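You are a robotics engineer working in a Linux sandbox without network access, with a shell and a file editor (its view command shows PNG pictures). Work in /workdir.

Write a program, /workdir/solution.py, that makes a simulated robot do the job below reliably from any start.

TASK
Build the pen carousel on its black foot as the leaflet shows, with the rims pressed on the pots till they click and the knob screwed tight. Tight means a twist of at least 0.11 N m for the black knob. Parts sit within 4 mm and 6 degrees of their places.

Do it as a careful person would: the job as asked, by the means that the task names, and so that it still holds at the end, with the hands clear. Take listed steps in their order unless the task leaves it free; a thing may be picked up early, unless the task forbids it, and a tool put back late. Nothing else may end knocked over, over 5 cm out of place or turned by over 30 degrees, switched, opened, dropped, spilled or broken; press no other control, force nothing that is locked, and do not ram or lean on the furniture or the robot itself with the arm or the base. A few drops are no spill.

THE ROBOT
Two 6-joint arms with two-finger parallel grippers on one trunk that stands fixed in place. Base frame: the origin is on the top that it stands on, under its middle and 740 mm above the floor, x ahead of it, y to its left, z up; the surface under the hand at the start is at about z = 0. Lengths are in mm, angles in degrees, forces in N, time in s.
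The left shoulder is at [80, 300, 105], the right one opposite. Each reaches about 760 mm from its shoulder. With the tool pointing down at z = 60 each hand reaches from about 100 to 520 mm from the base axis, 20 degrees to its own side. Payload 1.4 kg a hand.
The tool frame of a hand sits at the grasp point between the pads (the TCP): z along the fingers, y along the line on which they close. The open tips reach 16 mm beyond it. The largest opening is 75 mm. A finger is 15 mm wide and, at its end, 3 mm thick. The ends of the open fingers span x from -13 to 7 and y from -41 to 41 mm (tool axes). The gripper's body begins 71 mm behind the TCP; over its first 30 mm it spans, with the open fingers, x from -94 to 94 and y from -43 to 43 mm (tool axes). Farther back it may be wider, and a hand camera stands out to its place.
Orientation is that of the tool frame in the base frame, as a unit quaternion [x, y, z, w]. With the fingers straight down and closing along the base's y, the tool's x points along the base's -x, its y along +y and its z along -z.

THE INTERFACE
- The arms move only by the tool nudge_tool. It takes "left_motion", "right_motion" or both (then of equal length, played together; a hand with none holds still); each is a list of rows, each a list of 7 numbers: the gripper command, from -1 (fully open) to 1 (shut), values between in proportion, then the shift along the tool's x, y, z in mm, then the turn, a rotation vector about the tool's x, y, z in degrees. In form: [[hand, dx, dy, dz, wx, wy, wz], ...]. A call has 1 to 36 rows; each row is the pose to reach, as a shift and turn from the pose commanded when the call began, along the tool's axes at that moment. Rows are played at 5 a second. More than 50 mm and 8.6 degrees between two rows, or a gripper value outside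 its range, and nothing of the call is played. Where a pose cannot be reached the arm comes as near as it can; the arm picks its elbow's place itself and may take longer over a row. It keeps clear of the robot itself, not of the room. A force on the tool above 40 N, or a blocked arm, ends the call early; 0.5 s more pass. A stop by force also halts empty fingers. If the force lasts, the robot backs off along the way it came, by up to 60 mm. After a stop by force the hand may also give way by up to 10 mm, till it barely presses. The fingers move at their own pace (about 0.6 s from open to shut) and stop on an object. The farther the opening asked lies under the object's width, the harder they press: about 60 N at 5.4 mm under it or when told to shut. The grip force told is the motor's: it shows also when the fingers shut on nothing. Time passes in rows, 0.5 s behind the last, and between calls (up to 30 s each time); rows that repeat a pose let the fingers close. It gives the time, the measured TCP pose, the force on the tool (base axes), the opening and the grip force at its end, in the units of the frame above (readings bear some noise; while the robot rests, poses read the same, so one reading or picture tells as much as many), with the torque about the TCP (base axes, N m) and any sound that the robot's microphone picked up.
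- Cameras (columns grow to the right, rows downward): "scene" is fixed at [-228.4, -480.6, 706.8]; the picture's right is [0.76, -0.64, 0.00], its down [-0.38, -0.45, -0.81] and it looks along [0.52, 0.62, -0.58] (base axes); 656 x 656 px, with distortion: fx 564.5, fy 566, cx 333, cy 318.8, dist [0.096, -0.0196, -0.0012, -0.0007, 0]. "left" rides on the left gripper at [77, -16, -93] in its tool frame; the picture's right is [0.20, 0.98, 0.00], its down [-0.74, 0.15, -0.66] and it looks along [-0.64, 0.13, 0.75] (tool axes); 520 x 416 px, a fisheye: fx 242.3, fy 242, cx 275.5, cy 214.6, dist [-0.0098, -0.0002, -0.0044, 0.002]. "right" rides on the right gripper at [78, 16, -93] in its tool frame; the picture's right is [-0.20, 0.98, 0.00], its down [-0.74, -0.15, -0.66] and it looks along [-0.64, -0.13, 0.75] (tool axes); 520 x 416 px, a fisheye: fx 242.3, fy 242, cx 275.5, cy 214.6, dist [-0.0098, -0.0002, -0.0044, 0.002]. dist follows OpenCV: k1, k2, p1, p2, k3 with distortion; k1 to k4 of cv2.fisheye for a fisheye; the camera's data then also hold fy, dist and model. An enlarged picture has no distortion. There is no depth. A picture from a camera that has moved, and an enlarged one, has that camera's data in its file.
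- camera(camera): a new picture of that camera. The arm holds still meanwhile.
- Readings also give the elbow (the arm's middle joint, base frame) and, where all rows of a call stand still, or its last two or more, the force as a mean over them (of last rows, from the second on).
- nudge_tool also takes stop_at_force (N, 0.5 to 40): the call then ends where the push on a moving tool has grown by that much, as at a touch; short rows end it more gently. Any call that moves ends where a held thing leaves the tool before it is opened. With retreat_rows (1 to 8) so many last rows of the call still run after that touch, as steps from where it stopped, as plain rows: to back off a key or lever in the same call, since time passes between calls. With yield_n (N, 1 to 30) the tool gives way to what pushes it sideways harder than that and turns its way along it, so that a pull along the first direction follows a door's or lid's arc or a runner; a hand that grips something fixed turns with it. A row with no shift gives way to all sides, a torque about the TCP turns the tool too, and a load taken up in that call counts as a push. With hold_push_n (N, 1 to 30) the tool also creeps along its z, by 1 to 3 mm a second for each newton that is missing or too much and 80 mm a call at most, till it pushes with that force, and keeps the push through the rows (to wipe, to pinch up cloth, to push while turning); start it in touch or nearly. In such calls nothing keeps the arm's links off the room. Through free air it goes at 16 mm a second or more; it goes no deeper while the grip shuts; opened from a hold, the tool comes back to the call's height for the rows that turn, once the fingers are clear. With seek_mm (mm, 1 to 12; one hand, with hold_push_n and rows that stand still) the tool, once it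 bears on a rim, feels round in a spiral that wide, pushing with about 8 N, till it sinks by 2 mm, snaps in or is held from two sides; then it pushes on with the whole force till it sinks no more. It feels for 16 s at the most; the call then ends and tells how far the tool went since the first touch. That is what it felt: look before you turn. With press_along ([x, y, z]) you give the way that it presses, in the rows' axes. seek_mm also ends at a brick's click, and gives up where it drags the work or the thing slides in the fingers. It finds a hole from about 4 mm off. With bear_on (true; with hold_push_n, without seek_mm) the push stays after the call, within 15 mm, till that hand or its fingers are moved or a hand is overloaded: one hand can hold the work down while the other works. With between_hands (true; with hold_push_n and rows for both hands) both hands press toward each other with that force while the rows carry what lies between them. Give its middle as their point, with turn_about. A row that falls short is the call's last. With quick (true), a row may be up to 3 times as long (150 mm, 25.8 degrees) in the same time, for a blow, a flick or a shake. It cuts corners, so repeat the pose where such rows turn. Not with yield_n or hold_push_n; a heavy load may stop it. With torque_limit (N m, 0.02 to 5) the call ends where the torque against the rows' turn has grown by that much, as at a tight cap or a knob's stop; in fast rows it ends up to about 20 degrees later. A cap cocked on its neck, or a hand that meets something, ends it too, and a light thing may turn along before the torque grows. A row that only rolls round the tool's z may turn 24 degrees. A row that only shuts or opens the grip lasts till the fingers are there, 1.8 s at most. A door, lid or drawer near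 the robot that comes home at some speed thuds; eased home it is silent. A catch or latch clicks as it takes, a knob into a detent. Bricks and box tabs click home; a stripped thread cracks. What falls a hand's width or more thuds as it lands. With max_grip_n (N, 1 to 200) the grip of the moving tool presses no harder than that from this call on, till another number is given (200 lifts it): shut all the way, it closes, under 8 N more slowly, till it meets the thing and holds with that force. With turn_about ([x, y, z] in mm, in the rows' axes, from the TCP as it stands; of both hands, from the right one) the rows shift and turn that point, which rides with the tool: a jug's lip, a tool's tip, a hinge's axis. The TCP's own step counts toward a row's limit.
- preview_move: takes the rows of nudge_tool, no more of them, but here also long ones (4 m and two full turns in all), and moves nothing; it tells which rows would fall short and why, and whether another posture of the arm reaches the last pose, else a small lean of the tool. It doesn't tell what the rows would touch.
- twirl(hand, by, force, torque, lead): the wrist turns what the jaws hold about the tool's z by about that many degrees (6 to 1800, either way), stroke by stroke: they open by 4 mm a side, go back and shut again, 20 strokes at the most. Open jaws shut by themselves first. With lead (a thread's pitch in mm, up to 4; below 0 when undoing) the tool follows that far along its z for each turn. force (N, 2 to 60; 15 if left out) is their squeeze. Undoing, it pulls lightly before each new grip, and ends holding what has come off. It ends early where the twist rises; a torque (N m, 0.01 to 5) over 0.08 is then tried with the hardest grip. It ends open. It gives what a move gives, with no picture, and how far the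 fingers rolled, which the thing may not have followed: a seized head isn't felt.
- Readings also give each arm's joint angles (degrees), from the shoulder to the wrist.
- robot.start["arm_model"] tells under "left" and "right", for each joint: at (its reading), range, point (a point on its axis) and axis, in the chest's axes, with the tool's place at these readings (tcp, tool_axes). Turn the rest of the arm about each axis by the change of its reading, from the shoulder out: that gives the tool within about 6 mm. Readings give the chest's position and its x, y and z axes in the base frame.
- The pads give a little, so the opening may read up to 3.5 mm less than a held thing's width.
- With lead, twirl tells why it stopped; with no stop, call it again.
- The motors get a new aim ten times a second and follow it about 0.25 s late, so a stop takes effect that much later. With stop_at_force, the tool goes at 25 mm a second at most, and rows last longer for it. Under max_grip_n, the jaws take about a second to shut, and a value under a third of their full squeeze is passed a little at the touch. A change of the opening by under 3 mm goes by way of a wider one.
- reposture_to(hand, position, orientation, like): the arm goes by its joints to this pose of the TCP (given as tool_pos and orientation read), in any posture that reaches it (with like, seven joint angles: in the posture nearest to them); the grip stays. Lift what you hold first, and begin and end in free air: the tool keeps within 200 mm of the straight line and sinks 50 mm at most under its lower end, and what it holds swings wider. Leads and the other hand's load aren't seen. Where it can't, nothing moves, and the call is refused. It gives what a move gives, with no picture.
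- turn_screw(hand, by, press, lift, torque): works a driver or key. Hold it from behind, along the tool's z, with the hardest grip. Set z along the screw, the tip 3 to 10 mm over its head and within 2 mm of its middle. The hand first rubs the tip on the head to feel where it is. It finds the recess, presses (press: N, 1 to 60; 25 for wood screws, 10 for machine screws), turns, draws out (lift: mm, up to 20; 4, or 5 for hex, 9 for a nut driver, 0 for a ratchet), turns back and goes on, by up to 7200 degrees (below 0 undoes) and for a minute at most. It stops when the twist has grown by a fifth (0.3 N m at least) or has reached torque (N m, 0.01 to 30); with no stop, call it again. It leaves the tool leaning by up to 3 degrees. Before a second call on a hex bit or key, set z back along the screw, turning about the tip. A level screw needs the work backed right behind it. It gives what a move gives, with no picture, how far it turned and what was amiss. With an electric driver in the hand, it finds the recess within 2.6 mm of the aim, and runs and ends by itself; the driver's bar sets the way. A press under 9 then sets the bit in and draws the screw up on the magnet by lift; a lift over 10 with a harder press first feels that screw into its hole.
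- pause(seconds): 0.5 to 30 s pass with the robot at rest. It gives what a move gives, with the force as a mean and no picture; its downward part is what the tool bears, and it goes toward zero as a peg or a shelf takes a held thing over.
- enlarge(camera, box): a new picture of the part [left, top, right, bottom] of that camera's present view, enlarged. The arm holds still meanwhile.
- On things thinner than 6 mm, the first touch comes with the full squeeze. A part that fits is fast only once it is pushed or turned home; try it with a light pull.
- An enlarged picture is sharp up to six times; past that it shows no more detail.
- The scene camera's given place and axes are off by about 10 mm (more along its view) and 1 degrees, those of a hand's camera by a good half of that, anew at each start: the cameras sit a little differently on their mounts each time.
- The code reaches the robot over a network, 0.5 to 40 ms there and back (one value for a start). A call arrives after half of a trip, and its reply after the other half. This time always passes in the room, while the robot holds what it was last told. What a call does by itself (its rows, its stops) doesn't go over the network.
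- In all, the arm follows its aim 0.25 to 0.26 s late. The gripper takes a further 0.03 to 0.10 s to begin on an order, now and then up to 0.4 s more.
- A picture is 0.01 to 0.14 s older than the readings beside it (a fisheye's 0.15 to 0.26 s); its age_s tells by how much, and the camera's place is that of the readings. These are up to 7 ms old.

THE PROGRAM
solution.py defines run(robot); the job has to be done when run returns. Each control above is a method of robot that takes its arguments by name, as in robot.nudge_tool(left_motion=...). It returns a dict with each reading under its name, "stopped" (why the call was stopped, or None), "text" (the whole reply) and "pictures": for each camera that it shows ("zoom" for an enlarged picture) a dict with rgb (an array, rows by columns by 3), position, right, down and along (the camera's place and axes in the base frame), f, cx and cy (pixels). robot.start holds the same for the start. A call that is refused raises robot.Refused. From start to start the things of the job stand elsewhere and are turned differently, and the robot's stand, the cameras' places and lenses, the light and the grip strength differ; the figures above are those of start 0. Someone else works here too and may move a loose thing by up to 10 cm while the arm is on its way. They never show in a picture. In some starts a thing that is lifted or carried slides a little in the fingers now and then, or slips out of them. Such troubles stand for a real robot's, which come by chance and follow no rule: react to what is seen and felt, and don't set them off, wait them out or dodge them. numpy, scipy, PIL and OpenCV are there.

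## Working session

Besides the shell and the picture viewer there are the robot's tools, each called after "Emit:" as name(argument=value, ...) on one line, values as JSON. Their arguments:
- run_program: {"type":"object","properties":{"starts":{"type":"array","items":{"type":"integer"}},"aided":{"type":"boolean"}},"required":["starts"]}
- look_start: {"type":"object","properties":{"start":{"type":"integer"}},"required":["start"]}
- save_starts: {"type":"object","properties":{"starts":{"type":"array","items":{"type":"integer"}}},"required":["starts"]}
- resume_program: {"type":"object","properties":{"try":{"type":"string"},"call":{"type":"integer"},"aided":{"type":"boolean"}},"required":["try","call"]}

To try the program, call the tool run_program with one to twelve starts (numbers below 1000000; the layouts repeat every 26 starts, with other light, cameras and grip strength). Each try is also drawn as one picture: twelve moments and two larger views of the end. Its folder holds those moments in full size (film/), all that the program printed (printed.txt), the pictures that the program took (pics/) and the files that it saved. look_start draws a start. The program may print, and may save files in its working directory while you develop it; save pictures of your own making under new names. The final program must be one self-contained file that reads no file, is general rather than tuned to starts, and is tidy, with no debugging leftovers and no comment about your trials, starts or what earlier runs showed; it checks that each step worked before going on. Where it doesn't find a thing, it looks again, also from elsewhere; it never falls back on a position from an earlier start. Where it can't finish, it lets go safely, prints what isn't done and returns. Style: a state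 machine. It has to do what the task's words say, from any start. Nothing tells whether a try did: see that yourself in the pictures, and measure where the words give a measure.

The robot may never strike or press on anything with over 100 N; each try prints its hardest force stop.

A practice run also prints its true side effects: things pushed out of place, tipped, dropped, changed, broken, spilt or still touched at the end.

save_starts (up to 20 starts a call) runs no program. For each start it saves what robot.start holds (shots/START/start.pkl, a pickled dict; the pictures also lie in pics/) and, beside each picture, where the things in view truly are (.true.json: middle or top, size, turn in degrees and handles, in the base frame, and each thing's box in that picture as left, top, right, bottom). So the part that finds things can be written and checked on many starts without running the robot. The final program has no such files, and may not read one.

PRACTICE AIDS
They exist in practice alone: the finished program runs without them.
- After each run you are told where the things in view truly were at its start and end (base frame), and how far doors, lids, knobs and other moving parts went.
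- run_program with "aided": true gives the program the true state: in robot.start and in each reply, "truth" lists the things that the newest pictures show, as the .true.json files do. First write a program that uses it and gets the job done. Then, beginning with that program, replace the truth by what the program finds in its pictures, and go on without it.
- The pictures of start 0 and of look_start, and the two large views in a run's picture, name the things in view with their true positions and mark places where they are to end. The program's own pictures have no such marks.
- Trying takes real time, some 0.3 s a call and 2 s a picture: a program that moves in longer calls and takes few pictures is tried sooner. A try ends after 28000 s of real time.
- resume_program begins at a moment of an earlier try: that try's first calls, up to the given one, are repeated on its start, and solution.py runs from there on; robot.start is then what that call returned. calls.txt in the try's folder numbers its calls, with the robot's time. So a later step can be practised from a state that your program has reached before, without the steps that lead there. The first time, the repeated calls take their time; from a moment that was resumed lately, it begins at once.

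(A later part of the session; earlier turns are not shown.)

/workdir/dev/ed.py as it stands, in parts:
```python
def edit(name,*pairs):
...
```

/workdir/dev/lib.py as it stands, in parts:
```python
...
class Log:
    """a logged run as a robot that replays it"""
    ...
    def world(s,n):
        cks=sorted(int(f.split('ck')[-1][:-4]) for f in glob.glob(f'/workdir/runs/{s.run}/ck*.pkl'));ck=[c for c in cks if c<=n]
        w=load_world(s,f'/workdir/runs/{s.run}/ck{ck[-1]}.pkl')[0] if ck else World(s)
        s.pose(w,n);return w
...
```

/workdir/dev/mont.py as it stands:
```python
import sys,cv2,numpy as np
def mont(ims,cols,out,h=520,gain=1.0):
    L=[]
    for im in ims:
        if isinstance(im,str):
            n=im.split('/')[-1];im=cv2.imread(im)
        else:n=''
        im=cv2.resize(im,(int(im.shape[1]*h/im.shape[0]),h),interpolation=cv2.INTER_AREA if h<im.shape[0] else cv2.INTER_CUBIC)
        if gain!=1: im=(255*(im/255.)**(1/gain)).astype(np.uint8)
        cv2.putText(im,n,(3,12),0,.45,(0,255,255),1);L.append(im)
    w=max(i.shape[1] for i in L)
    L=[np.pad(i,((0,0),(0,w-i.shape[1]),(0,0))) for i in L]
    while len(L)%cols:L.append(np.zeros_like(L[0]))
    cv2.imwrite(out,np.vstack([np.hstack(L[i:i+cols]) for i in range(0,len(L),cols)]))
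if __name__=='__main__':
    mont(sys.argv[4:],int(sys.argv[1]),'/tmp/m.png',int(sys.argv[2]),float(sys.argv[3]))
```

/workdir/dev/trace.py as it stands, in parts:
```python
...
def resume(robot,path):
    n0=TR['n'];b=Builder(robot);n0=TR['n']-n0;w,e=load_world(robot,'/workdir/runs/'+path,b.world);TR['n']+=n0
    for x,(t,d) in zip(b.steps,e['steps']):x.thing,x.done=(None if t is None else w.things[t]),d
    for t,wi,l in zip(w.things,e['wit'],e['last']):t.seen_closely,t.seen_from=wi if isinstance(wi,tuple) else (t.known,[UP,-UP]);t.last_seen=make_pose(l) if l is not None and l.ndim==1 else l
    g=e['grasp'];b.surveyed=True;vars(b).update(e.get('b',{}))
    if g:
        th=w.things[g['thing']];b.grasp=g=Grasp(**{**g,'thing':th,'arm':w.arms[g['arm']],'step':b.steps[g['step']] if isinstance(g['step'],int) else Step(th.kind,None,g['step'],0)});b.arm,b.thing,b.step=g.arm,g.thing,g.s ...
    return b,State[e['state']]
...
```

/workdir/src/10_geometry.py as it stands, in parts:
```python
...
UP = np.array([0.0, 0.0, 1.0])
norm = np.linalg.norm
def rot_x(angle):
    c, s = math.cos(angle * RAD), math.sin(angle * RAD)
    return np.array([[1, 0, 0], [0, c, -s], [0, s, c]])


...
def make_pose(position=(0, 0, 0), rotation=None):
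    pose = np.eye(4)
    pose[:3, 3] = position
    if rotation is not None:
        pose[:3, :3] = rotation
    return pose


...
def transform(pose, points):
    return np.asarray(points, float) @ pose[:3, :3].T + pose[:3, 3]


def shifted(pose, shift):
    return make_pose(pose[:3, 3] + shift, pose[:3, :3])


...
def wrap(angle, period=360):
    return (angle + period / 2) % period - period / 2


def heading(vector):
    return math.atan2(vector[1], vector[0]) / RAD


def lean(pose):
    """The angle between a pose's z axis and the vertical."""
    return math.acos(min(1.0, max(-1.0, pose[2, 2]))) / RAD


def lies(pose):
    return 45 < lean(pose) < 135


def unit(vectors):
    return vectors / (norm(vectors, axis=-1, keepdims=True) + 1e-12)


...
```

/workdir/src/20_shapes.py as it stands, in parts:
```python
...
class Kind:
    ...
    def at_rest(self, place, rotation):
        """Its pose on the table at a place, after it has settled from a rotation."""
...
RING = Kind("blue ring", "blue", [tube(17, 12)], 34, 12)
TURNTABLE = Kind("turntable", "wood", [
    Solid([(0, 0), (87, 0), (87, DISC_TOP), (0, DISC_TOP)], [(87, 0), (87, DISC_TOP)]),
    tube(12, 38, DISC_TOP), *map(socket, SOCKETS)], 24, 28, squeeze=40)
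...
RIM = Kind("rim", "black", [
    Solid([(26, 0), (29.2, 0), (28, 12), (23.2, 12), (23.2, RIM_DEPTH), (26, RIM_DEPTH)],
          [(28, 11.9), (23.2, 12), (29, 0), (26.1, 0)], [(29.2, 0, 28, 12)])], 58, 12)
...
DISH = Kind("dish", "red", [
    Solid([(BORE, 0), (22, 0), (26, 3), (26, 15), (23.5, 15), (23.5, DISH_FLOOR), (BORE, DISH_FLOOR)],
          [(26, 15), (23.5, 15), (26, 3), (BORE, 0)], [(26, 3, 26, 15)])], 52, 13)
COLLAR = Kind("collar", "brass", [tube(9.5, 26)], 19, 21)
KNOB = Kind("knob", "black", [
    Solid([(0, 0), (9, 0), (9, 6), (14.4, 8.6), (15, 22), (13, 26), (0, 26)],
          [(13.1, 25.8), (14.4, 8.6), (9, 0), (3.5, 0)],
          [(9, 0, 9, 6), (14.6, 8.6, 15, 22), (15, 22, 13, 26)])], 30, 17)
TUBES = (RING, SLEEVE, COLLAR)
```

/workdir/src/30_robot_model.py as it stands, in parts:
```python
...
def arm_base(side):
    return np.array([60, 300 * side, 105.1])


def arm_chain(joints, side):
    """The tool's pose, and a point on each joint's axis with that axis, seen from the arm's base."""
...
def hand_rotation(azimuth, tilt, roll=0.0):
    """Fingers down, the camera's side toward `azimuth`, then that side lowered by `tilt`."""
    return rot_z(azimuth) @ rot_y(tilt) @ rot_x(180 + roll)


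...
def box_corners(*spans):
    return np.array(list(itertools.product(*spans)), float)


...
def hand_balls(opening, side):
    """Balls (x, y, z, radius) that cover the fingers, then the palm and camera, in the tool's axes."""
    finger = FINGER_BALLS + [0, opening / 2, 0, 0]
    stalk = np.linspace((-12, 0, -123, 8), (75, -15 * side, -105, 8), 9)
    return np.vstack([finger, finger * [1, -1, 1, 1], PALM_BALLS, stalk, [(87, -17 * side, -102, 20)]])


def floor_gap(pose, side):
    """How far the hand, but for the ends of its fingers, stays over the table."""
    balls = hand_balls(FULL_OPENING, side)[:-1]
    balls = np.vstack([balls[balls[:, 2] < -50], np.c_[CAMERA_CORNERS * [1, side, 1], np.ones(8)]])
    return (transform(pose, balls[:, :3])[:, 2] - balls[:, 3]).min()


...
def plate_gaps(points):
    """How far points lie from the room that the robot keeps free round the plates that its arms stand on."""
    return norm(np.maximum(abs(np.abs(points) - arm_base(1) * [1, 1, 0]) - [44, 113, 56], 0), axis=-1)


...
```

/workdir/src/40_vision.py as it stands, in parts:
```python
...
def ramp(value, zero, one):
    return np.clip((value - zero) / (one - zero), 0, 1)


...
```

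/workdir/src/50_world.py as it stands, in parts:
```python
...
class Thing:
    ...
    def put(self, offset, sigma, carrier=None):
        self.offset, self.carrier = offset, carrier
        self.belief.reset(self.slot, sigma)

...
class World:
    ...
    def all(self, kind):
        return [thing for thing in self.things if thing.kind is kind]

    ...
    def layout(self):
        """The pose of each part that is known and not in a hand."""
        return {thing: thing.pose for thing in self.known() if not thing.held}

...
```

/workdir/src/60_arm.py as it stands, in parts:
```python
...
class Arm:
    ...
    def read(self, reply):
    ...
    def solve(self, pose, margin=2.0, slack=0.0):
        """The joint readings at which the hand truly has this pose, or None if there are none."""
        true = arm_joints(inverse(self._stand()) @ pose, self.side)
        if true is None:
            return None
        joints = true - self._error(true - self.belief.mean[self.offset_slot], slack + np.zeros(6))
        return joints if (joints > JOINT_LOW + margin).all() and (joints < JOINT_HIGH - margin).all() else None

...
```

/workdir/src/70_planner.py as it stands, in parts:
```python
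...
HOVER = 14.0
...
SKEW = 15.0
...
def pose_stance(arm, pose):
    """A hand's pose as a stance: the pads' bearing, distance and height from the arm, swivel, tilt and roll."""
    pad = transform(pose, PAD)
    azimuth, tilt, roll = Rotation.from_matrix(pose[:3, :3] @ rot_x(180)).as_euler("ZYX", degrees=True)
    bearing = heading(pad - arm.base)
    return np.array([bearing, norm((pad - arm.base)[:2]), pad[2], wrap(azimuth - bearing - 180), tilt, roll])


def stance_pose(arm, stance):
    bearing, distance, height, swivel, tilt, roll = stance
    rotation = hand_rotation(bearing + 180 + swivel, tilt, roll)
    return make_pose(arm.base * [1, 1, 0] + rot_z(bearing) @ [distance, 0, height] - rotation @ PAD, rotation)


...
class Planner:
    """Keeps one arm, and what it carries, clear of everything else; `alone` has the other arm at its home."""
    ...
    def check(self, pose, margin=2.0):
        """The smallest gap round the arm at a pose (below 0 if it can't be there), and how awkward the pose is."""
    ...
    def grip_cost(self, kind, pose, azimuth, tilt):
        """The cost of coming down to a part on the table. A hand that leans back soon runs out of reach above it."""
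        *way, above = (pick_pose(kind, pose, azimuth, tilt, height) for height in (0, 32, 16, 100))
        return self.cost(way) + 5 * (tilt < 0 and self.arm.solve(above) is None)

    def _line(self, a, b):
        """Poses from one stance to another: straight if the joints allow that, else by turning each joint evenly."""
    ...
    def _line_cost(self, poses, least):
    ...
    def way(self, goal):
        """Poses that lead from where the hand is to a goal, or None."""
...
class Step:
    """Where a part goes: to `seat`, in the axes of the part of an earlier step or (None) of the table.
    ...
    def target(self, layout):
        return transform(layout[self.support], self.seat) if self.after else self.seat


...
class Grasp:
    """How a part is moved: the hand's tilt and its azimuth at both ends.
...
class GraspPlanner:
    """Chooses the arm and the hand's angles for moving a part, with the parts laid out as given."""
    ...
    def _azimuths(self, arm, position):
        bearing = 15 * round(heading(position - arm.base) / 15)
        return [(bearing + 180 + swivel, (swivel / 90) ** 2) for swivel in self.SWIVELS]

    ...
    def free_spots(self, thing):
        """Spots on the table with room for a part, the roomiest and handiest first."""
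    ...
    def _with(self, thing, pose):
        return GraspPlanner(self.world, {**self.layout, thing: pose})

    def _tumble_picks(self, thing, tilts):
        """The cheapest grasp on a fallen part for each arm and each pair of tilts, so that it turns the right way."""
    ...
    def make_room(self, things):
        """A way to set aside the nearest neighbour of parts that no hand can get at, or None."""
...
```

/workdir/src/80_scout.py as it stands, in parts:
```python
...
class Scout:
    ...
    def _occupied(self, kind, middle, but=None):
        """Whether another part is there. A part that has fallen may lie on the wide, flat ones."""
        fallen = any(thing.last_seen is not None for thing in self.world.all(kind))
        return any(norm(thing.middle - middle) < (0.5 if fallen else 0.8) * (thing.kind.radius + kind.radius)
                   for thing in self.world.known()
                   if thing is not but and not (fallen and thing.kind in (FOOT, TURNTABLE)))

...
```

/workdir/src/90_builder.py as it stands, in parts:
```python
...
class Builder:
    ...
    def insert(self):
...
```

```bash
cd /workdir && ls dev runs | head -150; cat dev/ed.py dev/build.py dev/lib.py dev/plan0.py dev/tumble0.py dev/x6.py dev/x7.py dev/tr.sh
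```

```text
dev:
balls.py
bias.py
body.py
body2.py
build.py
cam.py
camball.py
det.py
dt.sh
ed.py
errfit.py
errfit2.py
fall0.py
fingerfit.py
fric.py
geo1.py
kin.py
lib.py
loc32.pkl
loc6.pkl
mont.py
ov.py
plan0.py
rows0.py
sb.sh
seg.sh
shape.py
steps.py
tour0.py
tr.sh
trace.py
tumble0.py
vis0.py
why.py
x4.py
x5.py
x6.py
x7.py
x8.py
x9.py

runs:
002_start0
003_start0
004_start6
005_start32
005_start6
006_start6
007_start0
008_start0
009_start0
010_start0
011_start0
012_start0
013_start0
014_start0
014_start1
015_start0
016_start0
017_start0
018_start0
018_start1
018_start10
018_start4
018_start6
018_start8
019_start8
020_start8
021_start10
021_start11
021_start12
021_start2
021_start3
021_start4
021_start5
021_start7
021_start8
021_start9
022_start26
022_start27
022_start28
022_start29
022_start30
022_start31
022_start32
022_start33
023_start28
023_start34
023_start35
023_start36
023_start37
023_start38
024_start26
024_start27
024_start30
024_start33
024_start34
024_start37
025_start10
025_start26
025_start27
025_start28
025_start29
025_start32
025_start36
025_start37
025_start38
025_start4
026_start13
026_start14
026_start15
026_start16
026_start17
026_start18
026_start19
026_start62
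027_start15
028_start62
029_start62
030_start62
032_start62
033_start62
034_start62
035_start62
036_start62
038_start20
038_start21
038_start22
038_start23
038_start24
038_start25
038_start41
038_start62
038_start88
def edit(name,*pairs):
    import glob
    p=glob.glob(f'/workdir/src/*{name}*.py')[0];s=open(p).read()
    for old,new in zip(pairs[::2],pairs[1::2]):
        if isinstance(old,tuple):
            i=s.index(old[0]);j=s.index(old[1],i+1) if old[1] else len(s);s=s[:i]+new+s[j:]
        else:
            assert s.count(old)==1,(s.count(old),old);s=s.replace(old,new)
    open(p,'w').write(s)
"""build.py [extra dev scripts...] -> solution.py ; with no args builds the clean final file"""
import glob,sys,re
src=''.join(open(f).read() for f in sorted(glob.glob('/workdir/src/*.py')))
if len(sys.argv)>1:
    out=src+''.join('\n'+open(f).read() for f in sys.argv[1:] if f!='-')+'\n'+open('/workdir/dev/trace.py').read()
else:
    out=''.join(l for l in src.splitlines(True) if not l.lstrip().startswith('trace(') and '#DEV' not in l).rstrip('\n')+'\n'
compile(out,'solution.py','exec')
open('/workdir/solution.py','w').write(out);print(len(out.splitlines()),'lines')
import glob,sys,json
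sys.path.insert(0,'/workdir/dev')
for _f in sorted(glob.glob('/workdir/src/*.py'))+['/workdir/dev/trace.py']:exec(compile(open(_f).read(),_f,'exec'))
from mont import mont
class Fake:
    class Refused(Exception):pass
    def __init__(s,st):s.start=pickle.load(open(f'/workdir/shots/{st}/start.pkl','rb'))
def truth_of(st):
    T={}
    for f in glob.glob('/workdir/shots/*/pics/*.true.json'):
      if (int(f.split('/')[3])-st)%26==0:
        for t in json.load(open(f))['things']:T[(t['name'],tuple(t['centre']))]=t
    T=list(T.values())
    if not any(t['name']=='carousel foot' for t in T):T.append(dict(name='carousel foot',centre=[300,120,84],yaw=-90))
    return T
def true_world(st):
    w=World(Fake(st));T=truth_of(st)
    for t in T:
        n=TNAME.get(t['name'])
        if n:
            th=[x for x in w.things if x.kind.name==n and not x.known][0]
            th.put(make_pose([*t['centre'][:2],0],rot_z(t['yaw'] if n=='turntable' else 0)),0.1);th.seen_closely,th.seen_from=True,[UP,-UP]
    w.draw_fence()
    for a in w.arms:a.joints=a.solve(stance_pose(a,HOME));a.command=a.joints.copy()
    return w
class Log:
    """a logged run as a robot that replays it"""
    class Refused(Exception):pass
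    def __init__(s,run):
        s.run=run;s.D=pickle.load(open(f'/workdir/runs/{run}/log.pkl','rb'));s.L=s.D['log'];s.n=0
        s.start=dict(s.L[0][2]);s.start['pictures']={k:{**v,'rgb':cv2.imread(glob.glob(f'/workdir/runs/{run}/pics/000_{k}.*g')[0])[...,::-1]} for k,v in s.start['pictures'].items()}
    def reply(s,n):
        r=s.L[n][2]
        if isinstance(r,str):raise s.Refused(r)
        return {**r,'pictures':{k:{**v,'rgb':cv2.imdecode(s.D['pics'][n],1)[...,::-1]} for k,v in r['pictures'].items()}}
    def truth(s,n):return [x for x in s.L[n][2].get('truth',[]) if x['name'] in TNAME]
    def world(s,n):
        cks=sorted(int(f.split('ck')[-1][:-4]) for f in glob.glob(f'/workdir/runs/{s.run}/ck*.pkl'));ck=[c for c in cks if c<=n]
        w=load_world(s,f'/workdir/runs/{s.run}/ck{ck[-1]}.pkl')[0] if ck else World(s)
        s.pose(w,n);return w
    def pose(s,w,n):
        while isinstance(s.L[n][2],str) or 'left_tool_pos' not in s.L[n][2]:n-=1
        for a in w.arms:a.read(s.L[n][2])
    def view(s,w,n):
        v=View(next(iter(s.reply(n)['pictures'].values())),[c for c in w.cameras if c.name==s.L[n][1]['camera']][0]);v.n=n;return v
"""offline: start glide, homes, survey stances, and the whole plan on true layouts"""
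exec(open('/workdir/dev/lib.py').read())
trace=lambda *a:0
def goto(w,a,pose,load=None,op=75):
    legs=Planner(w,a,op,w.layout(),load=load).way(pose)
    j=a.solve(pose,-20);a.joints=j;return legs is not None
for st in map(int,sys.argv[1:]):
    w=true_world(st);t0=time.time();out=[]
    f=Fake(st)
    for a in w.arms:
        keep=a.joints;a.read(f.start);start=pose_stance(a,a.pose)
        raised=start+[0,-30,max(0,160-start[2]),0,10,0];S=[start,raised,np.r_[raised[:2],HOME[2:]],HOME]
        P=Planner(w,a,75,w.layout());g=[P.check(p)[0] for x,y in zip(S,S[1:]) for p in stance_line(a,x,y)]
        a.joints=keep;mid=np.mean([t.position for t in w.known()],0);looks=[]
        for turn,d,h,sw,ti in((8,175,245,0,35),(-12,200,215,20,22)):
            looks.append([int(P.check(stance_pose(a,[heading(mid-a.base)+turn*a.side,d+fa,h,sw*a.side,ti,0]))[0]) for fa in(0,40,80,120)])
        out.append(f"{a.name} glide {min(x for x in g if x>-90):.0f} home {pose_stance(a,a.home)[0]:.0f}/{P.check(a.home)[0]:.0f} {looks}")
    print(st,w.foot.position[:2],w.sides);out=[]
    steps=leaflet(w.foot);w.foot.built_in=True;n=0
    for a in w.arms:a.joints=a.solve(a.home)
    while not all(s.done for s in steps):
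        t1=time.time()
        try:g=next_grasp(w,steps,n<8)
        finally:pass
        if g.cost==math.inf:out.append('!!none');break
        a,t,s=g.arm,g.thing,g.step;o=w.other(a);ok=goto(w,o,o.home) if norm(o.miss(o.home))>20 else True
        P0=t.pose;pick=hand_pose(t.position+t.kind.grip_height*UP,g.pick_azimuth,g.tilt)
        ok1=goto(w,a,pick_pose(t.kind,t.pose,g.pick_azimuth,g.tilt,32),op=min(75,t.kind.opening));a.joints=a.solve(pick);t.put(inverse(a.pose)@t.pose,0,a);a.joints=a.solve(pick_pose(t.kind,P0,g.pick_azimuth,g.tilt,32))
        seat=s.target(w.layout());place=hand_pose(seat+(t.kind.grip_height+s.depth+HOVER)*UP,g.place_azimuth,g.tilt)
        ok2=goto(w,a,place,t,t.kind.width);R=t.pose[:3,:3]
        if s.support:t.put(make_pose(s.seat,s.support.pose[:3,:3].T@R),0,s.support)
        else:t.put(make_pose(seat,R),0);n+=1
        s.thing,s.done,t.built_in=t,True,s.support is not None
        out.append(f"{'' if s.support else 'ASIDE-'}{t.kind.name[-4:]}:{a.name[0]}{g.tilt}{'~%d'%g.sweep if g.sweep else ''}/{g.pick_cost:.1f}/{g.cost:.1f}{'' if ok and ok1 and ok2 else '!!way%d%d%d'%(ok,ok1,ok2)}"+(f"({time.time()-t1:.0f}s)" if time.time()-t1>8 else ''))
    print('   ',*out,f'{time.time()-t0:.0f}s',flush=True)
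"""offline: plan the righting of randomly fallen parts"""
exec(open('/workdir/dev/lib.py').read())
trace=lambda *a:0
def goto(w,a,pose,load=None,op=75):
    P=Planner(w,a,op,w.layout(),load=load);legs=P.way(pose)
    if legs is None:print("   from",pose_stance(a,a.pose),P.check(a.pose),a.joints,"to",pose_stance(a,pose),P.check(pose),a.solve(pose,-20),[round(P.check(shifted(pose,h*UP))[0]) for h in (10,30,70,120)])
    a.joints=a.solve(pose,-20);return legs is not None
rng=np.random.default_rng(int(sys.argv[1]))
for it in range(int(sys.argv[2])):
    st=int(rng.integers(13));w=true_world(st);steps=leaflet(w.foot);w.foot.built_in=True;k=int(rng.choice([0,2,3,4,5,7,8,8,8,9,10,11]))
    for s in steps[:k]:
        s.thing=t=[t for t in w.standing() if t.kind is s.kind][0];t.put(make_pose(s.seat),0,s.support);t.built_in=s.done=True
    t=[t for t in w.standing() if t.kind is steps[k].kind][0];K=t.kind
    R=rot_x(180) if K in(RIM,DISH) or(K in(POT,KNOB) and rng.random()<.2) else rot_z(rng.uniform(0,360))@rot_y(90)
    C=np.array([c for o,p in w.layout().items() if o is not t for c in o.kind.columns(p)]+[(0,0,60,0),(60,300,80,0)])
    while True:
        u=rng.random();p=K.at_rest(t.position*u+(1-u)*w.foot.position+rng.normal(0,40,3),R)
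        if min((norm(C[:,:2]-c[:2],axis=1)-C[:,2]-c[2]).min() for c in K.columns(p))>0:break
    t.put(p,0);out=[f'{st} {K.name} {t.middle[:2].astype(int)} lean {lean(p):.0f} room {min((norm(C[:,:2]-c[:2],axis=1)-C[:,2]-c[2]).min() for c in K.columns(p)):.0f}:'];t0=time.time()
    if len(sys.argv)>3 and str(it) not in sys.argv[3:]:continue
    for n in range(4):
        if lean(t.pose)<45:break
        for a in w.arms:a.joints=a.solve(a.home)
        g=GraspPlanner(w,w.layout()).tumble(t)
        if g.cost==math.inf:out.append('!!none');break
        a=g.arm;P0=t.pose;ok1=goto(w,a,pick_pose(K,P0,g.pick_azimuth,g.tilt,32),op=min(75,K.opening));a.joints=a.solve(pick_pose(K,P0,g.pick_azimuth,g.tilt));t.put(inverse(a.pose)@P0,0,a);a.joints=a.solve(pick_pose(K,P0,g.pick_azimuth,g.tilt,32))
        b=Builder.__new__(Builder);b.world,b.arm,b.thing,b.grasp,b.step=w,a,t,g,g.step
        ok2=goto(w,a,b.over_seat(HOVER)[0],t,K.width);P=b.over_seat(1)[0];gap=Planner(w,a,K.opening,w.layout()).check(P)[0];a.joints=a.solve(P,-20);t.put(K.at_rest(t.middle,t.pose[:3,:3]),0)
        out.append(f"{a.name[0]}{g.tilt}>{g.new_tilt}/{g.cost:.1f} gap{gap:.0f}{'' if ok1 and ok2 else '!!way%d%d'%(ok1,ok2)}")
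    print(*out,f'{time.time()-t0:.0f}s',flush=True)
def run(robot):
    b,s=resume(robot,'021_start10/ck200.pkl')
    b.run(s)
class Dropper(Builder):
    def __init__(s,robot):
        super().__init__(robot);s.rng=np.random.default_rng(int(abs(np.sum(robot.start['left_tool_pos']))*10)+1)
        s.todo=[[POT,SLEEVE,COLLAR,KNOB,RIM,DISH][i] for i in s.rng.permutation(6)][:5];s.dropping=False;s.tries=0
    def plan(s):
        w=s.world;s.tries+=1
        if s.tries<6 and s.scout.missing():s.scout.search(needed=s.tries<3)
        if not w.foot.known:return State.END if s.tries>3 else State.PLAN
        w.foot.built_in=True;now=GraspPlanner(w,w.layout());g=None;s.dropping=False
        for t,p in now.layout.items():
            if lean(p)>45 and s.tries<6 and g is None:
                g=now.tumble(t)
                if g.cost==math.inf:print('TEST no tumble',t.kind.name);g=None
        if g is None:
            print('TEST result tries',s.tries,'missing',[t.kind.name for t in s.scout.missing()],'fallen',[t.kind.name for t,p in now.layout.items() if lean(p)>45],'true',[(TNAME[x['name']],x['tilt']) for x in ALL.values() if x['tilt']>10])
            s.tries=s.setbacks=0
            while g is None:
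                if not s.todo:return State.END
                k=s.todo.pop();ts=[t for t in w.standing() if t.kind is k]
                now.TILTS=(-25,) if k in(RIM,DISH,KNOB,COLLAR,SLEEVE) and s.rng.random()<.8 else GraspPlanner.TILTS
                g=now.set_aside(ts[s.rng.integers(len(ts))],lambda p:0) if ts else None
            s.dropping=True
        s.grasp=g;s.arm,s.thing,s.step,s.retries=g.arm,g.thing,g.step,0
        trace("PLAN","DROP" if s.dropping else "TUMBLE",g.thing.kind.name,g.thing.middle,round(lean(g.thing.pose)),"->",s.seat(),g.arm.name,g.tilt,g.pick_azimuth,g.place_azimuth,g.new_tilt,round(g.cost,1))
        w.other(s.arm).go_home();return State.APPROACH
    def carry(s):
        if not s.dropping:return super().carry()
        a=s.arm;s.dropping=False;flat=s.grasp.tilt==-25 or s.thing.kind in(SLEEVE,COLLAR,KNOB)
        P=Planner(s.world,a,a.opening,s.world.layout(),load=a.load);goal=s.over_seat(s.rng.uniform(70,130))[0];az=s.grasp.place_azimuth
        for nt,h in itertools.product((80,70,60,50),(60,100,130)) if flat else ():
            s.grasp.new_tilt=nt;s.grasp.place_azimuth=heading(s.seat()-a.base)+180
            if P.check(s.over_seat(h)[0])[0]>5:goal=s.over_seat(h)[0];break
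        s.grasp.new_tilt,s.grasp.place_azimuth=None,az;a.travel(goal)
        a.asked_opening=min(75,s.thing.kind.width+12);a.send([a.command+[0,0,0,0,d,0] for d in(2,4,4)]);a.send([a.command]*3);a.shut(15)
        s.world.scene.wide();a.camera.wide();print('TEST dropped',s.thing.kind.name,[(TNAME[x['name']],x['centre'],x['tilt']) for x in ALL.values() if x['tilt']>10])
        raise Setback('let fall')
ALL={}
def run(robot):
    note=robot.note
    def note2(r):
        note(r)
        for n in {x['name'] for x in r.get('truth') or [] if x['name'] in TNAME and r.get('pictures')}:
            ALL[n]=max((x for x in r['truth'] if x['name']==n),key=lambda x:x['tilt'])
    robot.note=note2
    Dropper(robot).run()
#!/bin/bash
# tr.sh run start [regex] [width] : condensed trace
grep -E "${3:-PLAN |Setback|!!|found|dropped|forecast|Error|Not |^real}" /workdir/runs/$1_start$2/trace.txt | sed 's/  */ /g; s/\[ /[/g' | cut -c1-${4:-150}
```

```bash
cd /workdir && ls dev/*trace* dev/*.py; cat dev/trace.py 2>/dev/null | head -150; df -h /workdir | tail -1; du -sh runs
```

```text
dev/balls.py
dev/bias.py
dev/body.py
dev/body2.py
dev/build.py
dev/cam.py
dev/camball.py
dev/det.py
dev/ed.py
dev/errfit.py
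dev/errfit2.py
dev/fall0.py
dev/fingerfit.py
dev/fric.py
dev/geo1.py
dev/kin.py
dev/lib.py
dev/mont.py
dev/ov.py
dev/plan0.py
dev/rows0.py
dev/shape.py
dev/steps.py
dev/tour0.py
dev/trace.py
dev/trace.py
dev/tumble0.py
dev/vis0.py
dev/why.py
dev/x4.py
dev/x5.py
dev/x6.py
dev/x7.py
dev/x8.py
dev/x9.py
import pickle,time,os,sys
np.set_printoptions(precision=2,suppress=True,linewidth=220)
TR=dict(n=0,pics={},recs=[],truth={},quiet=False,t=0)
def trace(what,*a):
    if what=='track':
        w,view,thing,frame,seen,m,found=a
        if seen>0:
            print(f"      [{getattr(view,'n',0)}] {view.camera.name}{'' if view.lens.dist is not None else '+'} {thing.kind.name} seen {seen:.2f}",'none' if m is None else f"sup {m.support:.2f} col {m.colour:.2f} sur {m.surprise:.1f} tw {np.round(m.twist,1)}",'' if found else 'MISS')
            try:
                hid=w.screen(view.camera,thing);cp=view.camera.frame().pose;out=[]
                for P in([frame.pose]+([frame.pose@twist_pose(m.twist)] if m else [])):
                    o=thing.kind.outline(inverse(P)[:3,3],max(4*norm(P[:3,3])/view.lens.focal[0],.5));o=o.only(~hid(transform(cp@P,o.points))&view.lens.shows(transform(P,o.points)));out.append(view.lens.project(transform(P,o.points)).astype(np.float32))
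                TR['recs'].append(dict(n=getattr(view,'n',0),cam=view.camera.name,kind=thing.kind.name,px=out,found=found,pose=P,prior=frame.pose,spread=w.belief.spread(frame),campose=cp,cast=view.camera.cast,outline=(o.points.astype(np.float32),o.tangents.astype(np.float32),o.outward.astype(np.float32),o.curve),held=isinstance(thing.carrier,Arm),sup=m and m.support))
            except Exception as e:print('trace err',e)
    elif what=='fingers':print('   fingers',a[0].name,a[1] and (round(a[1].support,2),a[1].twist))
    elif what=='reply':
        arm,r=a;TR['t']=r.get('t',0)
        ex=[l for l in r['text'].split('\n') if not l.startswith(('left_','right_','chest','t:')) and 'joints allow' not in l]
        if ex or r['stopped']:print('   !! call',TR['n'],r['stopped'],ex)
    elif what=='truth':vs_truth(*a)
    elif what=='STATE':
        print(f"#{TR['n']} t={TR['t']:.0f} STATE",a[0]);b=a[1]
        if a[0] in('PLAN','TIGHTEN','PRESS','RECOVER'):
            w=b.world;ti=lambda t:t and w.things.index(t);g=b.grasp
            save_world(w,dict(state=a[0],b={k:v for k,v in vars(b).items() if isinstance(v,(int,float,bool,np.ndarray,np.bool_))},steps=[(ti(x.thing),x.done) for x in b.steps],wit=[(t.seen_closely,t.seen_from) for t in w.things],last=[t.last_seen for t in w.things],
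              grasp=g and g.arm and {**vars(g),'thing':ti(g.thing),'arm':w.arms.index(g.arm),'step':([i for i,x in enumerate(b.steps) if x is g.step] or [g.step.seat])[0]}))
    elif what=='settle':print('     settle',a[0],a[1],a[2])
    else:print(f"  #{TR['n']} t={TR['t']:.0f}",what,*a)
class Spy:
    def __init__(s,r):
        s.r=r;s.start=r.start;s.Refused=r.Refused;s.log=[('start',{},s.slim(r.start))];s.note(r.start)
    def slim(s,r):return {**r,'pictures':{k:{a:b for a,b in v.items() if a!='rgb'} for k,v in r.get('pictures',{}).items()}}
    def note(s,r):
        if r.get('truth') and r.get('pictures'):TR['truth']=r['truth']
    def __getattr__(s,k):
        f=getattr(s.r,k)
        def g(**kw):
            TR['n']+=1
            try:r=f(**kw)
            except s.Refused as e:print('   !! refused',k,e);s.log.append((k,kw,str(e)));raise
            for v in r.get('pictures',{}).values():TR['pics'][TR['n']]=cv2.imencode('.jpg',v['rgb'][...,::-1],[cv2.IMWRITE_JPEG_QUALITY,97,cv2.IMWRITE_JPEG_SAMPLING_FACTOR,cv2.IMWRITE_JPEG_SAMPLING_FACTOR_444])[1]
            s.log.append((k,kw,s.slim(r)));s.note(r);return r
        return g
_vi=View.__init__
def _vi2(self,*a):_vi(self,*a);self.n=TR['n']
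View.__init__=_vi2
TNAME={'blue bearing ring':'blue ring','wooden turntable':'turntable','long silver sleeve':'sleeve','red clip dish':'dish','brass collar':'collar','small pen pot':'pot','black knob':'knob','black pot rim':'rim','carousel foot':'foot'}
def vs_truth(w,things=None):
    for t in things or w.known():
        c=transform(t.pose,UP*t.kind.height/2);T=[x for x in TR['truth'] if TNAME.get(x['name'])==t.kind.name]
        if T:
            x=min(T,key=lambda x:norm(x['centre']-c));print('      truth',t.kind.name,*map(int,x['centre']),'tilt',x['tilt'],'yaw',int(x['yaw']),'z',*map(int,x['foot_top_z']),'err',*np.round(c-x['centre'],1),'lean',round(lean(t.pose),1),{k:v for k,v in x.items() if k not in('name','centre','size','yaw','tilt','foot_top_z','box')} or '')
def save_world(w,extra=None):
    idx=lambda c:None if c is None else ('a',w.arms.index(c)) if c in w.arms else ('t',w.things.index(c))
    cams=[w.scene]+[a.camera for a in w.arms]
    pickle.dump(dict(mean=w.belief.mean,cov=w.belief.cov,posts=w.posts,sides=w.sides,extra=extra,
        arms=[{k:v for k,v in vars(a).items() if isinstance(v,(np.ndarray,float,int,bool))} for a in w.arms],
        cams=[(c.mount,c.cast) for c in cams],things=[(t.offset,idx(t.carrier),t.built_in) for t in w.things]),open(f"ck{TR['n']}.pkl",'wb'))
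def load_world(robot,path,w=None):
    D=pickle.load(open(path,'rb'));TR['n']=int(path.split('ck')[-1][:-4]);w=w or World(robot);w.belief.mean,w.belief.cov,w.posts=D['mean'],D['cov'],D['posts'];w.sides=D.get('sides',np.array([-425.,520]))
    for a,d in zip(w.arms,D['arms']):vars(a).update(d)
    for c,d in zip([w.scene]+[a.camera for a in w.arms],D['cams']):c.mount,c.cast=d
    for t,(o,c,b) in zip(w.things,D['things']):t.offset,t.built_in=o,b;t.carrier=c and (w.arms if c[0]=='a' else w.things)[c[1]]
    w.draw_fence();return w,D['extra']
def resume(robot,path):
    n0=TR['n'];b=Builder(robot);n0=TR['n']-n0;w,e=load_world(robot,'/workdir/runs/'+path,b.world);TR['n']+=n0
    for x,(t,d) in zip(b.steps,e['steps']):x.thing,x.done=(None if t is None else w.things[t]),d
    for t,wi,l in zip(w.things,e['wit'],e['last']):t.seen_closely,t.seen_from=wi if isinstance(wi,tuple) else (t.known,[UP,-UP]);t.last_seen=make_pose(l) if l is not None and l.ndim==1 else l
    g=e['grasp'];b.surveyed=True;vars(b).update(e.get('b',{}))
    if g:
        th=w.things[g['thing']];b.grasp=g=Grasp(**{**g,'thing':th,'arm':w.arms[g['arm']],'step':b.steps[g['step']] if isinstance(g['step'],int) else Step(th.kind,None,g['step'],0)});b.arm,b.thing,b.step=g.arm,g.thing,g.step
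    return b,State[e['state']]
if 'run' in globals():
    _run=run
    def run(robot):
        spy=Spy(robot);t0=time.time();real=sys.stdout;sys.stdout=open('trace.txt','w',buffering=1)
        try:_run(spy)
        except Exception:
            import traceback;traceback.print_exc(file=sys.stdout)
        finally:
            pickle.dump(dict(log=spy.log,recs=TR['recs'],pics=TR['pics']),open('log.pkl','wb'));print('real',round(time.time()-t0),'cpu',round(time.process_time()),'calls',TR['n'],'t',TR['t'])
            sys.stdout.close();sys.stdout=real;print(''.join(open('trace.txt').readlines()[-3:])[-400:])
/dev/vda        252G   13G   69G  16% /
12G	runs
```

```bash
cd /workdir && dev/tr.sh 038 88 | tail -90; ls runs/038_start88 | head -80
```

```text
 #18 t=28 found foot [536.16 299.4 10.54] 1 88
 #18 t=28 found pot [429.96 195.49 39.93] 1 77
 #18 t=28 found pot [362.35 261.43 41.16] 1 72
 #18 t=28 found turntable [663.53 449.82 3.38] 1 68
 #65 t=52 found collar [760.11 352.86 13.15] 1 77
 #67 t=52 forecast sleeve 3.5 False
 #67 t=52 PLAN sleeve [705.85 316.23] -> [355.87 140.62 0. ] left 51 195 150 0 None 0.2 1.2
 #95 t=104 forecast dish inf False
 #95 t=104 PLAN dish [577.27 176.26] -> [504.19 439.62 0. ] left 30 195 285 0 None 0.1 3.8
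Setback: the left arm has no free way
Setback: the left arm has no free way
Setback: the left arm has no free way
 #120 t=146 forecast dish inf False
 #120 t=146 PLAN dish [577.23 177.47] -> [503.78 440.65 0. ] left 30 135 285 0 None 0.1 3.7
Setback: the left arm has no free way
Setback: the left arm has no free way
Setback: the left arm has no free way
 #145 t=187 forecast dish inf False
 #145 t=187 PLAN dish [579.14 177.5 ] -> [503.63 440.89 0. ] left 25 195 210 0 None 2.1 3.7
 #170 t=227 forecast dish 1.2 False
 #170 t=227 forecast collar inf False
 #170 t=227 PLAN collar [758.37 354.39] -> [303.35 215.99 0. ] left 55 195 180 0 None 7.5 11.5
 #209 t=293 forecast dish 1.1 False
 #209 t=293 PLAN blue ring [344.35 378.97] -> [528.37 291.03 15.97] left 35 195 180 68 None 0.0 2.1
 #240 t=338 forecast dish 1.1 False
 #240 t=338 PLAN turntable [653.43 439.33] -> [528.66 291.45 27.87] left 40 195 195 36 None 0.3 1.9
 #274 t=386 forecast dish 1.0 False
 #274 t=386 PLAN pot [417.66 194.09] -> [546.72 343.78 33.96] left 45 165 135 0 None 0.0 1.5
 #307 t=432 forecast dish 1.1 False
 #307 t=432 PLAN pot [413.75 425.04] -> [473.38 285.18 34.5 ] left 30 195 180 0 None 0.0 0.3
 #335 t=462 PLAN pot [352.1 259.26] -> [561.77 250.09 34.28] left 57 165 225 0 None 0.0 2.5
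 #360 t=503 forecast dish 1.0 False
 #360 t=503 PLAN rim [497.13 151.33] -> [546.44 346.75 111.66] left 30 210 225 0 None 0.3 2.1
 !! call 384 None ['heard: snap']
 #389 t=540 forecast dish 1.2 False
 #389 t=540 PLAN rim [431.07 56.8 ] -> [472.05 285.03 111.76] left 15 150 180 0 None 0.0 0.4
 !! call 403 stopped in row 10 (left hand): the held thing left the tool; the commanded pose is now the measured one ['stopped in row 10 (left hand): 
Setback: the rim has slipped out of the fingers
 #409 t=568 found rim [424.71 328.15 3.74] 5 83
 #414 t=568 PLAN rim [425.29 326.87] -> [352.83 294.22 0. ] left 47 150 285 0.0 -33.0 inf 12.9
Setback: the rim isn't in its place
 #453 t=621 found rim [362.46 260.7 5.56] 3 65
 #457 t=621 PLAN rim [363.61 258.69] -> [352.51 294.1 0. ] left 38 165 285 0.0 -42.0 inf 11.8
Setback: the rim isn't in its place
 #490 t=689 found rim [194.72 360.17 21.93] 92 66
 #492 t=689 PLAN rim [182.73 356.95] -> [352.45 294.23 0. ] left -42 131.64879885143446 180 0.0 38.0 inf 9.6
Setback: the rim is no longer where it was
 #505 t=714 found rim [356.2 258.81 6.29] 180 80
 #507 t=714 PLAN rim [356.34 259.21] -> [352.37 294.31 0. ] left 38 180 285 0.0 -42.0 inf 11.8
Setback: the rim is no longer where it was
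 #519 t=753 found rim [259.33 354.2 -15.03] 179 78
 #521 t=753 dropped rim [233.35 333.87 6.01]
 #522 t=753 found rim [363.77 338.9 6.87] 179 84
 #526 t=753 PLAN rim [365.54 339.5 ] -> [352.24 294.37 0. ] left 38 195 285 0.0 -42.0 inf 11.9
Setback: the rim isn't in its place
 #559 t=805 found rim [195.87 361.61 19.29] 88 68
 #561 t=805 PLAN rim [174.59 363.82] -> [427.91 418.63 0. ] left -33 132.20172072575394 195 0.0 47.0 inf 9.5
Setback: the rim is no longer where it was
 #571 t=828 found rim [262.13 355.87 -16.87] 178 82
 #575 t=828 dropped rim [234.13 333.26 5.91]
 #576 t=828 found rim [63.39 189.74 28.25] 92 62
 #580 t=828 dropped rim [52.2 176.01 34.13]
 #581 t=828 found rim [360.46 261.16 6.69] 180 78
 #585 t=828 dropped rim [361.07 262.32 6. ]
 #588 t=828 found rim [253.66 348.69 -11.45] 176 69
 #592 t=828 dropped rim [233.98 333.14 5.92]
 #596 t=828 found rim [699.26 315.91 29.08] 89 82
 #598 t=828 dropped rim [698.58 316.08 29.22]
 #599 t=828 found rim [359.42 259.58 7.28] 0 77
 #603 t=828 dropped rim [361.06 262.28 6. ]
 #606 t=890 found rim [361.15 261.18 4.68] 14 83
 #611 t=890 PLAN rim [359.03 261.19] -> [352.54 293.46 0. ] left 38 180 285 0.0 -42.0 inf 11.8
 #639 t=969 PLAN rim [332.18 271.71] -> [427.61 93.58 0. ] left 15 140.63175578897386 120 0.0 15 inf 16.9
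Setback: the rim is no longer where it was
 #648 t=980 found rim [261.04 354.16 -16.62] 178 78
 #650 t=980 dropped rim [233.74 333.01 6.01]
 #651 t=980 found rim [357.46 264.06 4.21] 6 79
 #656 t=980 PLAN rim [359.49 263.78] -> [352.24 293.66 0. ] left 38 180 285 0.0 -42.0 inf 11.8
Setback: the rim isn't in its place
 #691 t=1047 found rim [351.79 264.06 6.84] 3 59
 #695 t=1047 PLAN rim [353.17 262.78] -> [352.2 293.8 0. ] left 38 180 285 0.0 -42.0 inf 11.8
 #724 t=1110 PLAN rim [329.69 273.42] -> [452.27 143.89 0. ] left 45 140.60244445238288 120 0.0 45 inf 19.4
Setback: the rim isn't between the fingers
Not done: the rim isn't fitted.
Not done: the rim isn't fitted.
Not done: the sleeve isn't fitted.
Not done: the dish isn't fitted.
Not done: the collar isn't fitted.
Not done: the knob isn't fitted.
real 2065 cpu 424 calls 749 t 1132.3
calls.txt
ck110.pkl
ck111.pkl
ck112.pkl
ck120.pkl
ck135.pkl
ck136.pkl
ck137.pkl
ck145.pkl
ck170.pkl
ck209.pkl
ck240.pkl
ck274.pkl
ck307.pkl
ck335.pkl
ck360.pkl
ck382.pkl
ck389.pkl
ck404.pkl
ck406.pkl
ck449.pkl
ck451.pkl
ck48.pkl
ck487.pkl
ck489.pkl
ck499.pkl
ck501.pkl
ck516.pkl
ck518.pkl
ck556.pkl
ck558.pkl
ck568.pkl
ck570.pkl
ck639.pkl
ck645.pkl
ck647.pkl
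ck687.pkl
ck689.pkl
ck724.pkl
ck741.pkl
ck743.pkl
ck95.pkl
film
film.png
log.pkl
pics
printed.txt
solution.py
trace.txt
```

```bash
cd /workdir && cp -r src /tmp/src_038 && cat > /tmp/e1.py <<'EOF'
import sys; sys.path.insert(0,'/workdir/dev')
from ed import edit
edit('20_shapes',
"""        self.middle = solids[0].top / 2 * UP
""","""        self.middle, self.flat = solids[0].top / 2 * UP, self.height < self.radius
""",
"""lying * int(self.height > self.radius or lies(last_seen))""","""lying * int(not self.flat or lies(last_seen))""",
"""        if abs(axis[2]) < 0.7:""","""        if abs(axis[2]) < (0.3 if self.flat else 0.7):""")
edit('30_robot',
('''def own_gap(''','''    gaps = plate_gaps(centres'''),
'''def own_gap(joints, side, opening):
    """The room that the hand has toward the arms' bases and plates, and toward its own upper arm."""
    tool, points, _ = arm_chain(joints, side)
    hand = hand_balls(opening, side)
    centres = transform(tool, hand[:, :3])
    bases = box_corners((0,), (0, -2 * arm_base(side)[1]), (-70, -35, 0), (54,))
    arm = np.vstack([bases, np.linspace((*points[1], 50), (*points[2], 45), 9)])
''')
edit('70_planner',
('''    def grip_cost(''','''    def _line('''),
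'''    def grip_cost(self, kind, pose, azimuth, tilt):
        """The cost of coming down to a part on the table. Where the reach ends above it, there must be another way out."""
        down, up, halfway, above = (pick_pose(kind, pose, azimuth, tilt, height) for height in (0, 32, 16, 100))
        cost = self.cost([down, up, halfway])
        if cost == math.inf or self.arm.solve(above) is not None:
            return cost
        stance, least = pose_stance(self.arm, halfway), min(12, self.check(halfway)[0] - 1)
        lines = (self._line(stance, node) for node in stances_above(stance, (100,))
                 if self.check(stance_pose(self.arm, node))[0] > 12)
        return cost + 1 if any(self._line_cost(line, least) < math.inf for line in lines) else math.inf

''',
('''        nodes = [end + [0, -back''','''        nodes += [np.array([bearing'''),
'''        nodes = [node for end in ends for node in stances_above(end, (30, 65, 100, 170))]
        bearings = np.linspace(ends[0][0], ends[1][0], 3)
''',
'''def pick_pose(''',
'''def stances_above(stance, rises):
    """Stances over a stance: straight up, leaning or drawn back, and with the wrist eased."""
    changes = [np.array([0, -back, 0, -ease * stance[3], lean_back + lean_to * (25 - stance[4]), 0])
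               for back, lean_back, ease, lean_to in ((0, 0, 0, 0), (0, 15, 0, 0), (50, 0, 0, 0),
                                                      (0, 0, 0.5, 0), (0, 0, 0, 1), (0, 0, 0.5, 0.5))]
    return [stance + change + [0, 0, rise, 0, 0, 0] for rise in rises for change in changes]


def pick_pose(''',
'''    SHIFTS = [''','''    FLIPS = [(54, -62), (51, -65), (46, -70), (40, -76), (-42, 74), (-33, 83)]
    SHIFTS = [''',
('''    def picks(''','''    def best('''),
'''    def _mistrust(self, thing, arm, tilt, azimuth, end):
        """What a grasp loses for being like earlier ones that failed, at its "pick" or its "place" end."""
        return sum(2 * ramp(abs(wrap(azimuth - getattr(grasp, end + "_azimuth"))) + 2 * abs(tilt - grasp.tilt), 60, 0)
                   for grasp in self.world.failed_grasps if grasp.thing is thing and grasp.arm is arm)

    def picks(self, thing, arm, tilt, limit, ignore=(), azimuths=None, end="pick"):
        """Yields (cost, azimuth) for the ways to pick a part up that cost less than `limit`."""
        kind, pose = thing.kind, self.layout[thing]
        planner = Planner(self.world, arm, kind.opening, self.layout, (thing, *ignore), alone=True)
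        for azimuth, cost in self._azimuths(arm, pose[:3, 3]) if azimuths is None else azimuths:
            cost += self._mistrust(thing, arm, tilt, azimuth, end)
            if cost < limit:
                cost += planner.grip_cost(kind, pose, azimuth, tilt)
                if cost < limit:
                    yield cost, azimuth

    def places(self, thing, step, arm, tilt, limit):
        """Yields (cost, azimuth, slide, sweep). The first parts slide the last way down, as the post meets the palm."""
        kind, position = thing.kind, step.target(self.layout)
        if not step.support:
            ways = self._with(thing, make_pose(position)).picks(thing, arm, tilt, limit, end="place")
            yield from ((cost, azimuth, 0, 0) for cost, azimuth in ways)
            return
        ignore = (thing, *{COLLAR: self.world.all(DISH), RIM: [step.support]}.get(kind, ()))
        planner = Planner(self.world, arm, kind.opening, self.layout, ignore, alone=True)

        def over_seat(azimuth, height):
            return shifted(pick_pose(kind, make_pose(position), azimuth, tilt), height * UP)

        def cost_at(azimuths, heights):
            return planner.cost(over_seat(azimuth, height) for azimuth in azimuths for height in heights)

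        for azimuth, cost in self._azimuths(arm, position):
            if cost >= limit:
                return
            slide = sweep = 0
            if kind in (RING, TURNTABLE):
                slide = next((height for height in range(0, 100, 4)
                              if planner.check(over_seat(azimuth, height))[0] > 4), 100)
            cost += slide / 40 + cost_at([azimuth], np.linspace(step.depth + HOVER + 6, slide + 12 * (slide > 0), 4))
            if kind is KNOB and cost < limit:
                extra, sweep = min((cost_at(azimuth + np.linspace(-half - 3, half + 3, 7), (0, step.depth)) + 240 / half - 4, half)
                                   for half in (60, 50, 40, 25))
                cost += extra
            if cost < limit:
                yield cost + self._mistrust(thing, arm, tilt, azimuth, "place") / 2, azimuth, slide, sweep

''',
('''    def _tumble_picks(''','''    def make_room('''),
'''    def _tumble_picks(self, thing, shifts=()):
        """The cheapest grasp on a fallen part for each arm and each pair of tilts, so that it turns the right way."""
        pose, grasps = self.layout[thing], []
        turns = self.FLIPS if thing.kind.flat and not lies(pose) else self.TUMBLES
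        for arm, (tilt, new_tilt) in itertools.product(self.world.arms, [*turns, *shifts]):
            ends = (0, 180) if thing.kind in TUBES or tilt == new_tilt else (0,) if tilt > 0 else (180,)
            along = [(heading(pose[:3, 2]) + end + skew, abs(skew) / 10) for end in ends for skew in (0, -SKEW, SKEW)]
            for cost, azimuth in sorted(self.picks(thing, arm, tilt, math.inf, (), along if lies(pose) else None))[:1]:
                cost += max(90 - abs(new_tilt - tilt), 0) / 10
                grasps.append(Grasp(cost, thing, arm, tilt, azimuth, new_tilt=new_tilt))
        return sorted(grasps, key=lambda grasp: grasp.cost)

    def tumble(self, thing):
        """The best way to turn a fallen part nearer to upright, or to lay it where that can be done.

        A flat part won't stand on its edge, so it is turned well past that and let go as low as the hand gets.
        """
        kind, best, spots = thing.kind, Grasp(math.inf), self.free_spots(thing)
        for grasp in self._tumble_picks(thing, self.SHIFTS):
            if best.cost < math.inf and (grasp.cost > best.cost or grasp.tilt == grasp.new_tilt):
                continue
            held = hand_rotation(grasp.pick_azimuth, grasp.tilt).T @ self.layout[thing][:3, :3]
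            planner = Planner(self.world, grasp.arm, kind.opening, self.layout, (thing,), alone=True)
            lift, places = 0.0, []
            if (grasp.tilt, grasp.new_tilt) in self.FLIPS:
                lift = 9 - floor_gap(pick_pose(kind, make_pose(), 0, grasp.new_tilt), grasp.arm.side)
            drop = max(lift + kind.grip_height - 0.9 * kind.radius, 0) * (lift > 0)
            for spot in spots:
                for azimuth, cost in self._azimuths(grasp.arm, spot):
                    pose = kind.at_rest(spot, hand_rotation(azimuth, grasp.new_tilt) @ held)
                    cost += drop / 8 + planner.grip_cost(kind, shifted(pose, lift * UP), azimuth, grasp.new_tilt)
                    places.append((grasp.cost + cost, azimuth, spot, pose))
            for cost, azimuth, spot, pose in sorted(places, key=lambda place: place[0])[:40]:
                if cost < best.cost and lean(pose) > 45:
                    further = self._with(thing, pose)._tumble_picks(thing)
                    cost += further[0].cost + 5 if further else math.inf
                if cost < best.cost:
                    best = replace(grasp, cost=cost, place_azimuth=azimuth, step=Step(kind, None, spot + drop * UP, 0))
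        return best

''')
edit('80_scout',
'''    def _suspicion(''','''    def _repeats(self, kind, middle, eye):
        """Whether a known part of that kind lies in the same line of sight."""
        return any(thing.known and norm(np.cross(thing.middle - eye, unit(middle - eye))) < kind.radius / 2
                   for thing in self.world.all(kind))

    def _suspicion(''',
'''            if thing and quality > 0.45 and not self._occupied(kind, middle):''',
'''            if thing and quality > 0.45 and not self._occupied(kind, middle) and not self._repeats(kind, middle, eye[:3, 3]):''')
EOF
python3 /tmp/e1.py && cat > /tmp/t1.py <<'EOF'
exec(open('/workdir/dev/lib.py').read())
trace=lambda *a:0
L=Log('038_start88')
for n in (414,457):
    w=L.world(n)
    for t in w.all(RIM): print(t.known and (t.middle, round(lean(t.pose))), t.built_in)
    t=[t for t in w.all(RIM) if not t.known][0]
    t.put(RIM.at_rest(np.array({414:[425,327,0],457:[363,259,0]}[n]),rot_x(180)),0)
    G=GraspPlanner(w,w.layout())
    t0=time.time()
    for g in G._tumble_picks(t,G.SHIFTS): print('  ',g.arm.name,g.tilt,g.new_tilt,g.pick_azimuth,round(g.cost,1))
    g=G.tumble(t); print(g.cost,g.arm and g.arm.name,g.tilt,g.new_tilt,g.pick_azimuth,g.place_azimuth,g.step and g.step.seat,time.time()-t0)
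EOF
python3 /tmp/t1.py
```

```text
(array([548.52, 345.54, 117.18]), 0) True
False False
(array([233.76, 333.77,   6.05]), 0) False
   left 40 -76 150 1.8
   left 46 -70 150 2.7
   left 51 -65 150 3.4
   left 45 45 150 11.7
12.608937470038974 left 51 -65 150 75 [377.95 394.19  43.76] 0.693450927734375
(array([548.45, 345.4 , 117.52]), 0) True
False False
(array([233.67, 333.8 ,   6.05]), 0) False
   left 40 -76 180 0.9
   left 46 -70 180 2.0
   right 46 -70 240 2.2
   right 51 -65 240 3.3
   left 51 -65 180 3.3
   left -33 83 270 3.4
   left 30 30 165 9.0
   left 15 15 120 9.2
   left 0 0 135 10.1
   left -15 -15 270 10.4
   left 45 45 180 11.0
   right 45 45 240 11.5
   left -30 -30 270 12.4
12.246885726194039 left 40 -76 180 30 [427.55  93.84  60.73] 1.5658164024353027
```

```bash
cd /workdir && python3 - <<'EOF'
import sys; sys.path.insert(0,'/workdir/dev')
from ed import edit
edit('builder',"8 if lies(pose) else 3)","10 if lies(pose) else 3)")
EOF
cat > dev/x6.py <<'EOF'
def run(robot):
    b,s=resume(robot,'038_start88/ck406.pkl')
    b.steps=b.steps[:7]
    b.run(s)
EOF
python3 dev/build.py dev/x6.py; sed -n 404,409p runs/038_start88/calls.txt | cut -c1-150
```

```text
2639 lines
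404 564.8 s reposture_to
405 566.1 s nudge_tool
406 568.0 s nudge_tool
407 568.1 s enlarge
408 569.6 s enlarge
409 569.8 s enlarge
```

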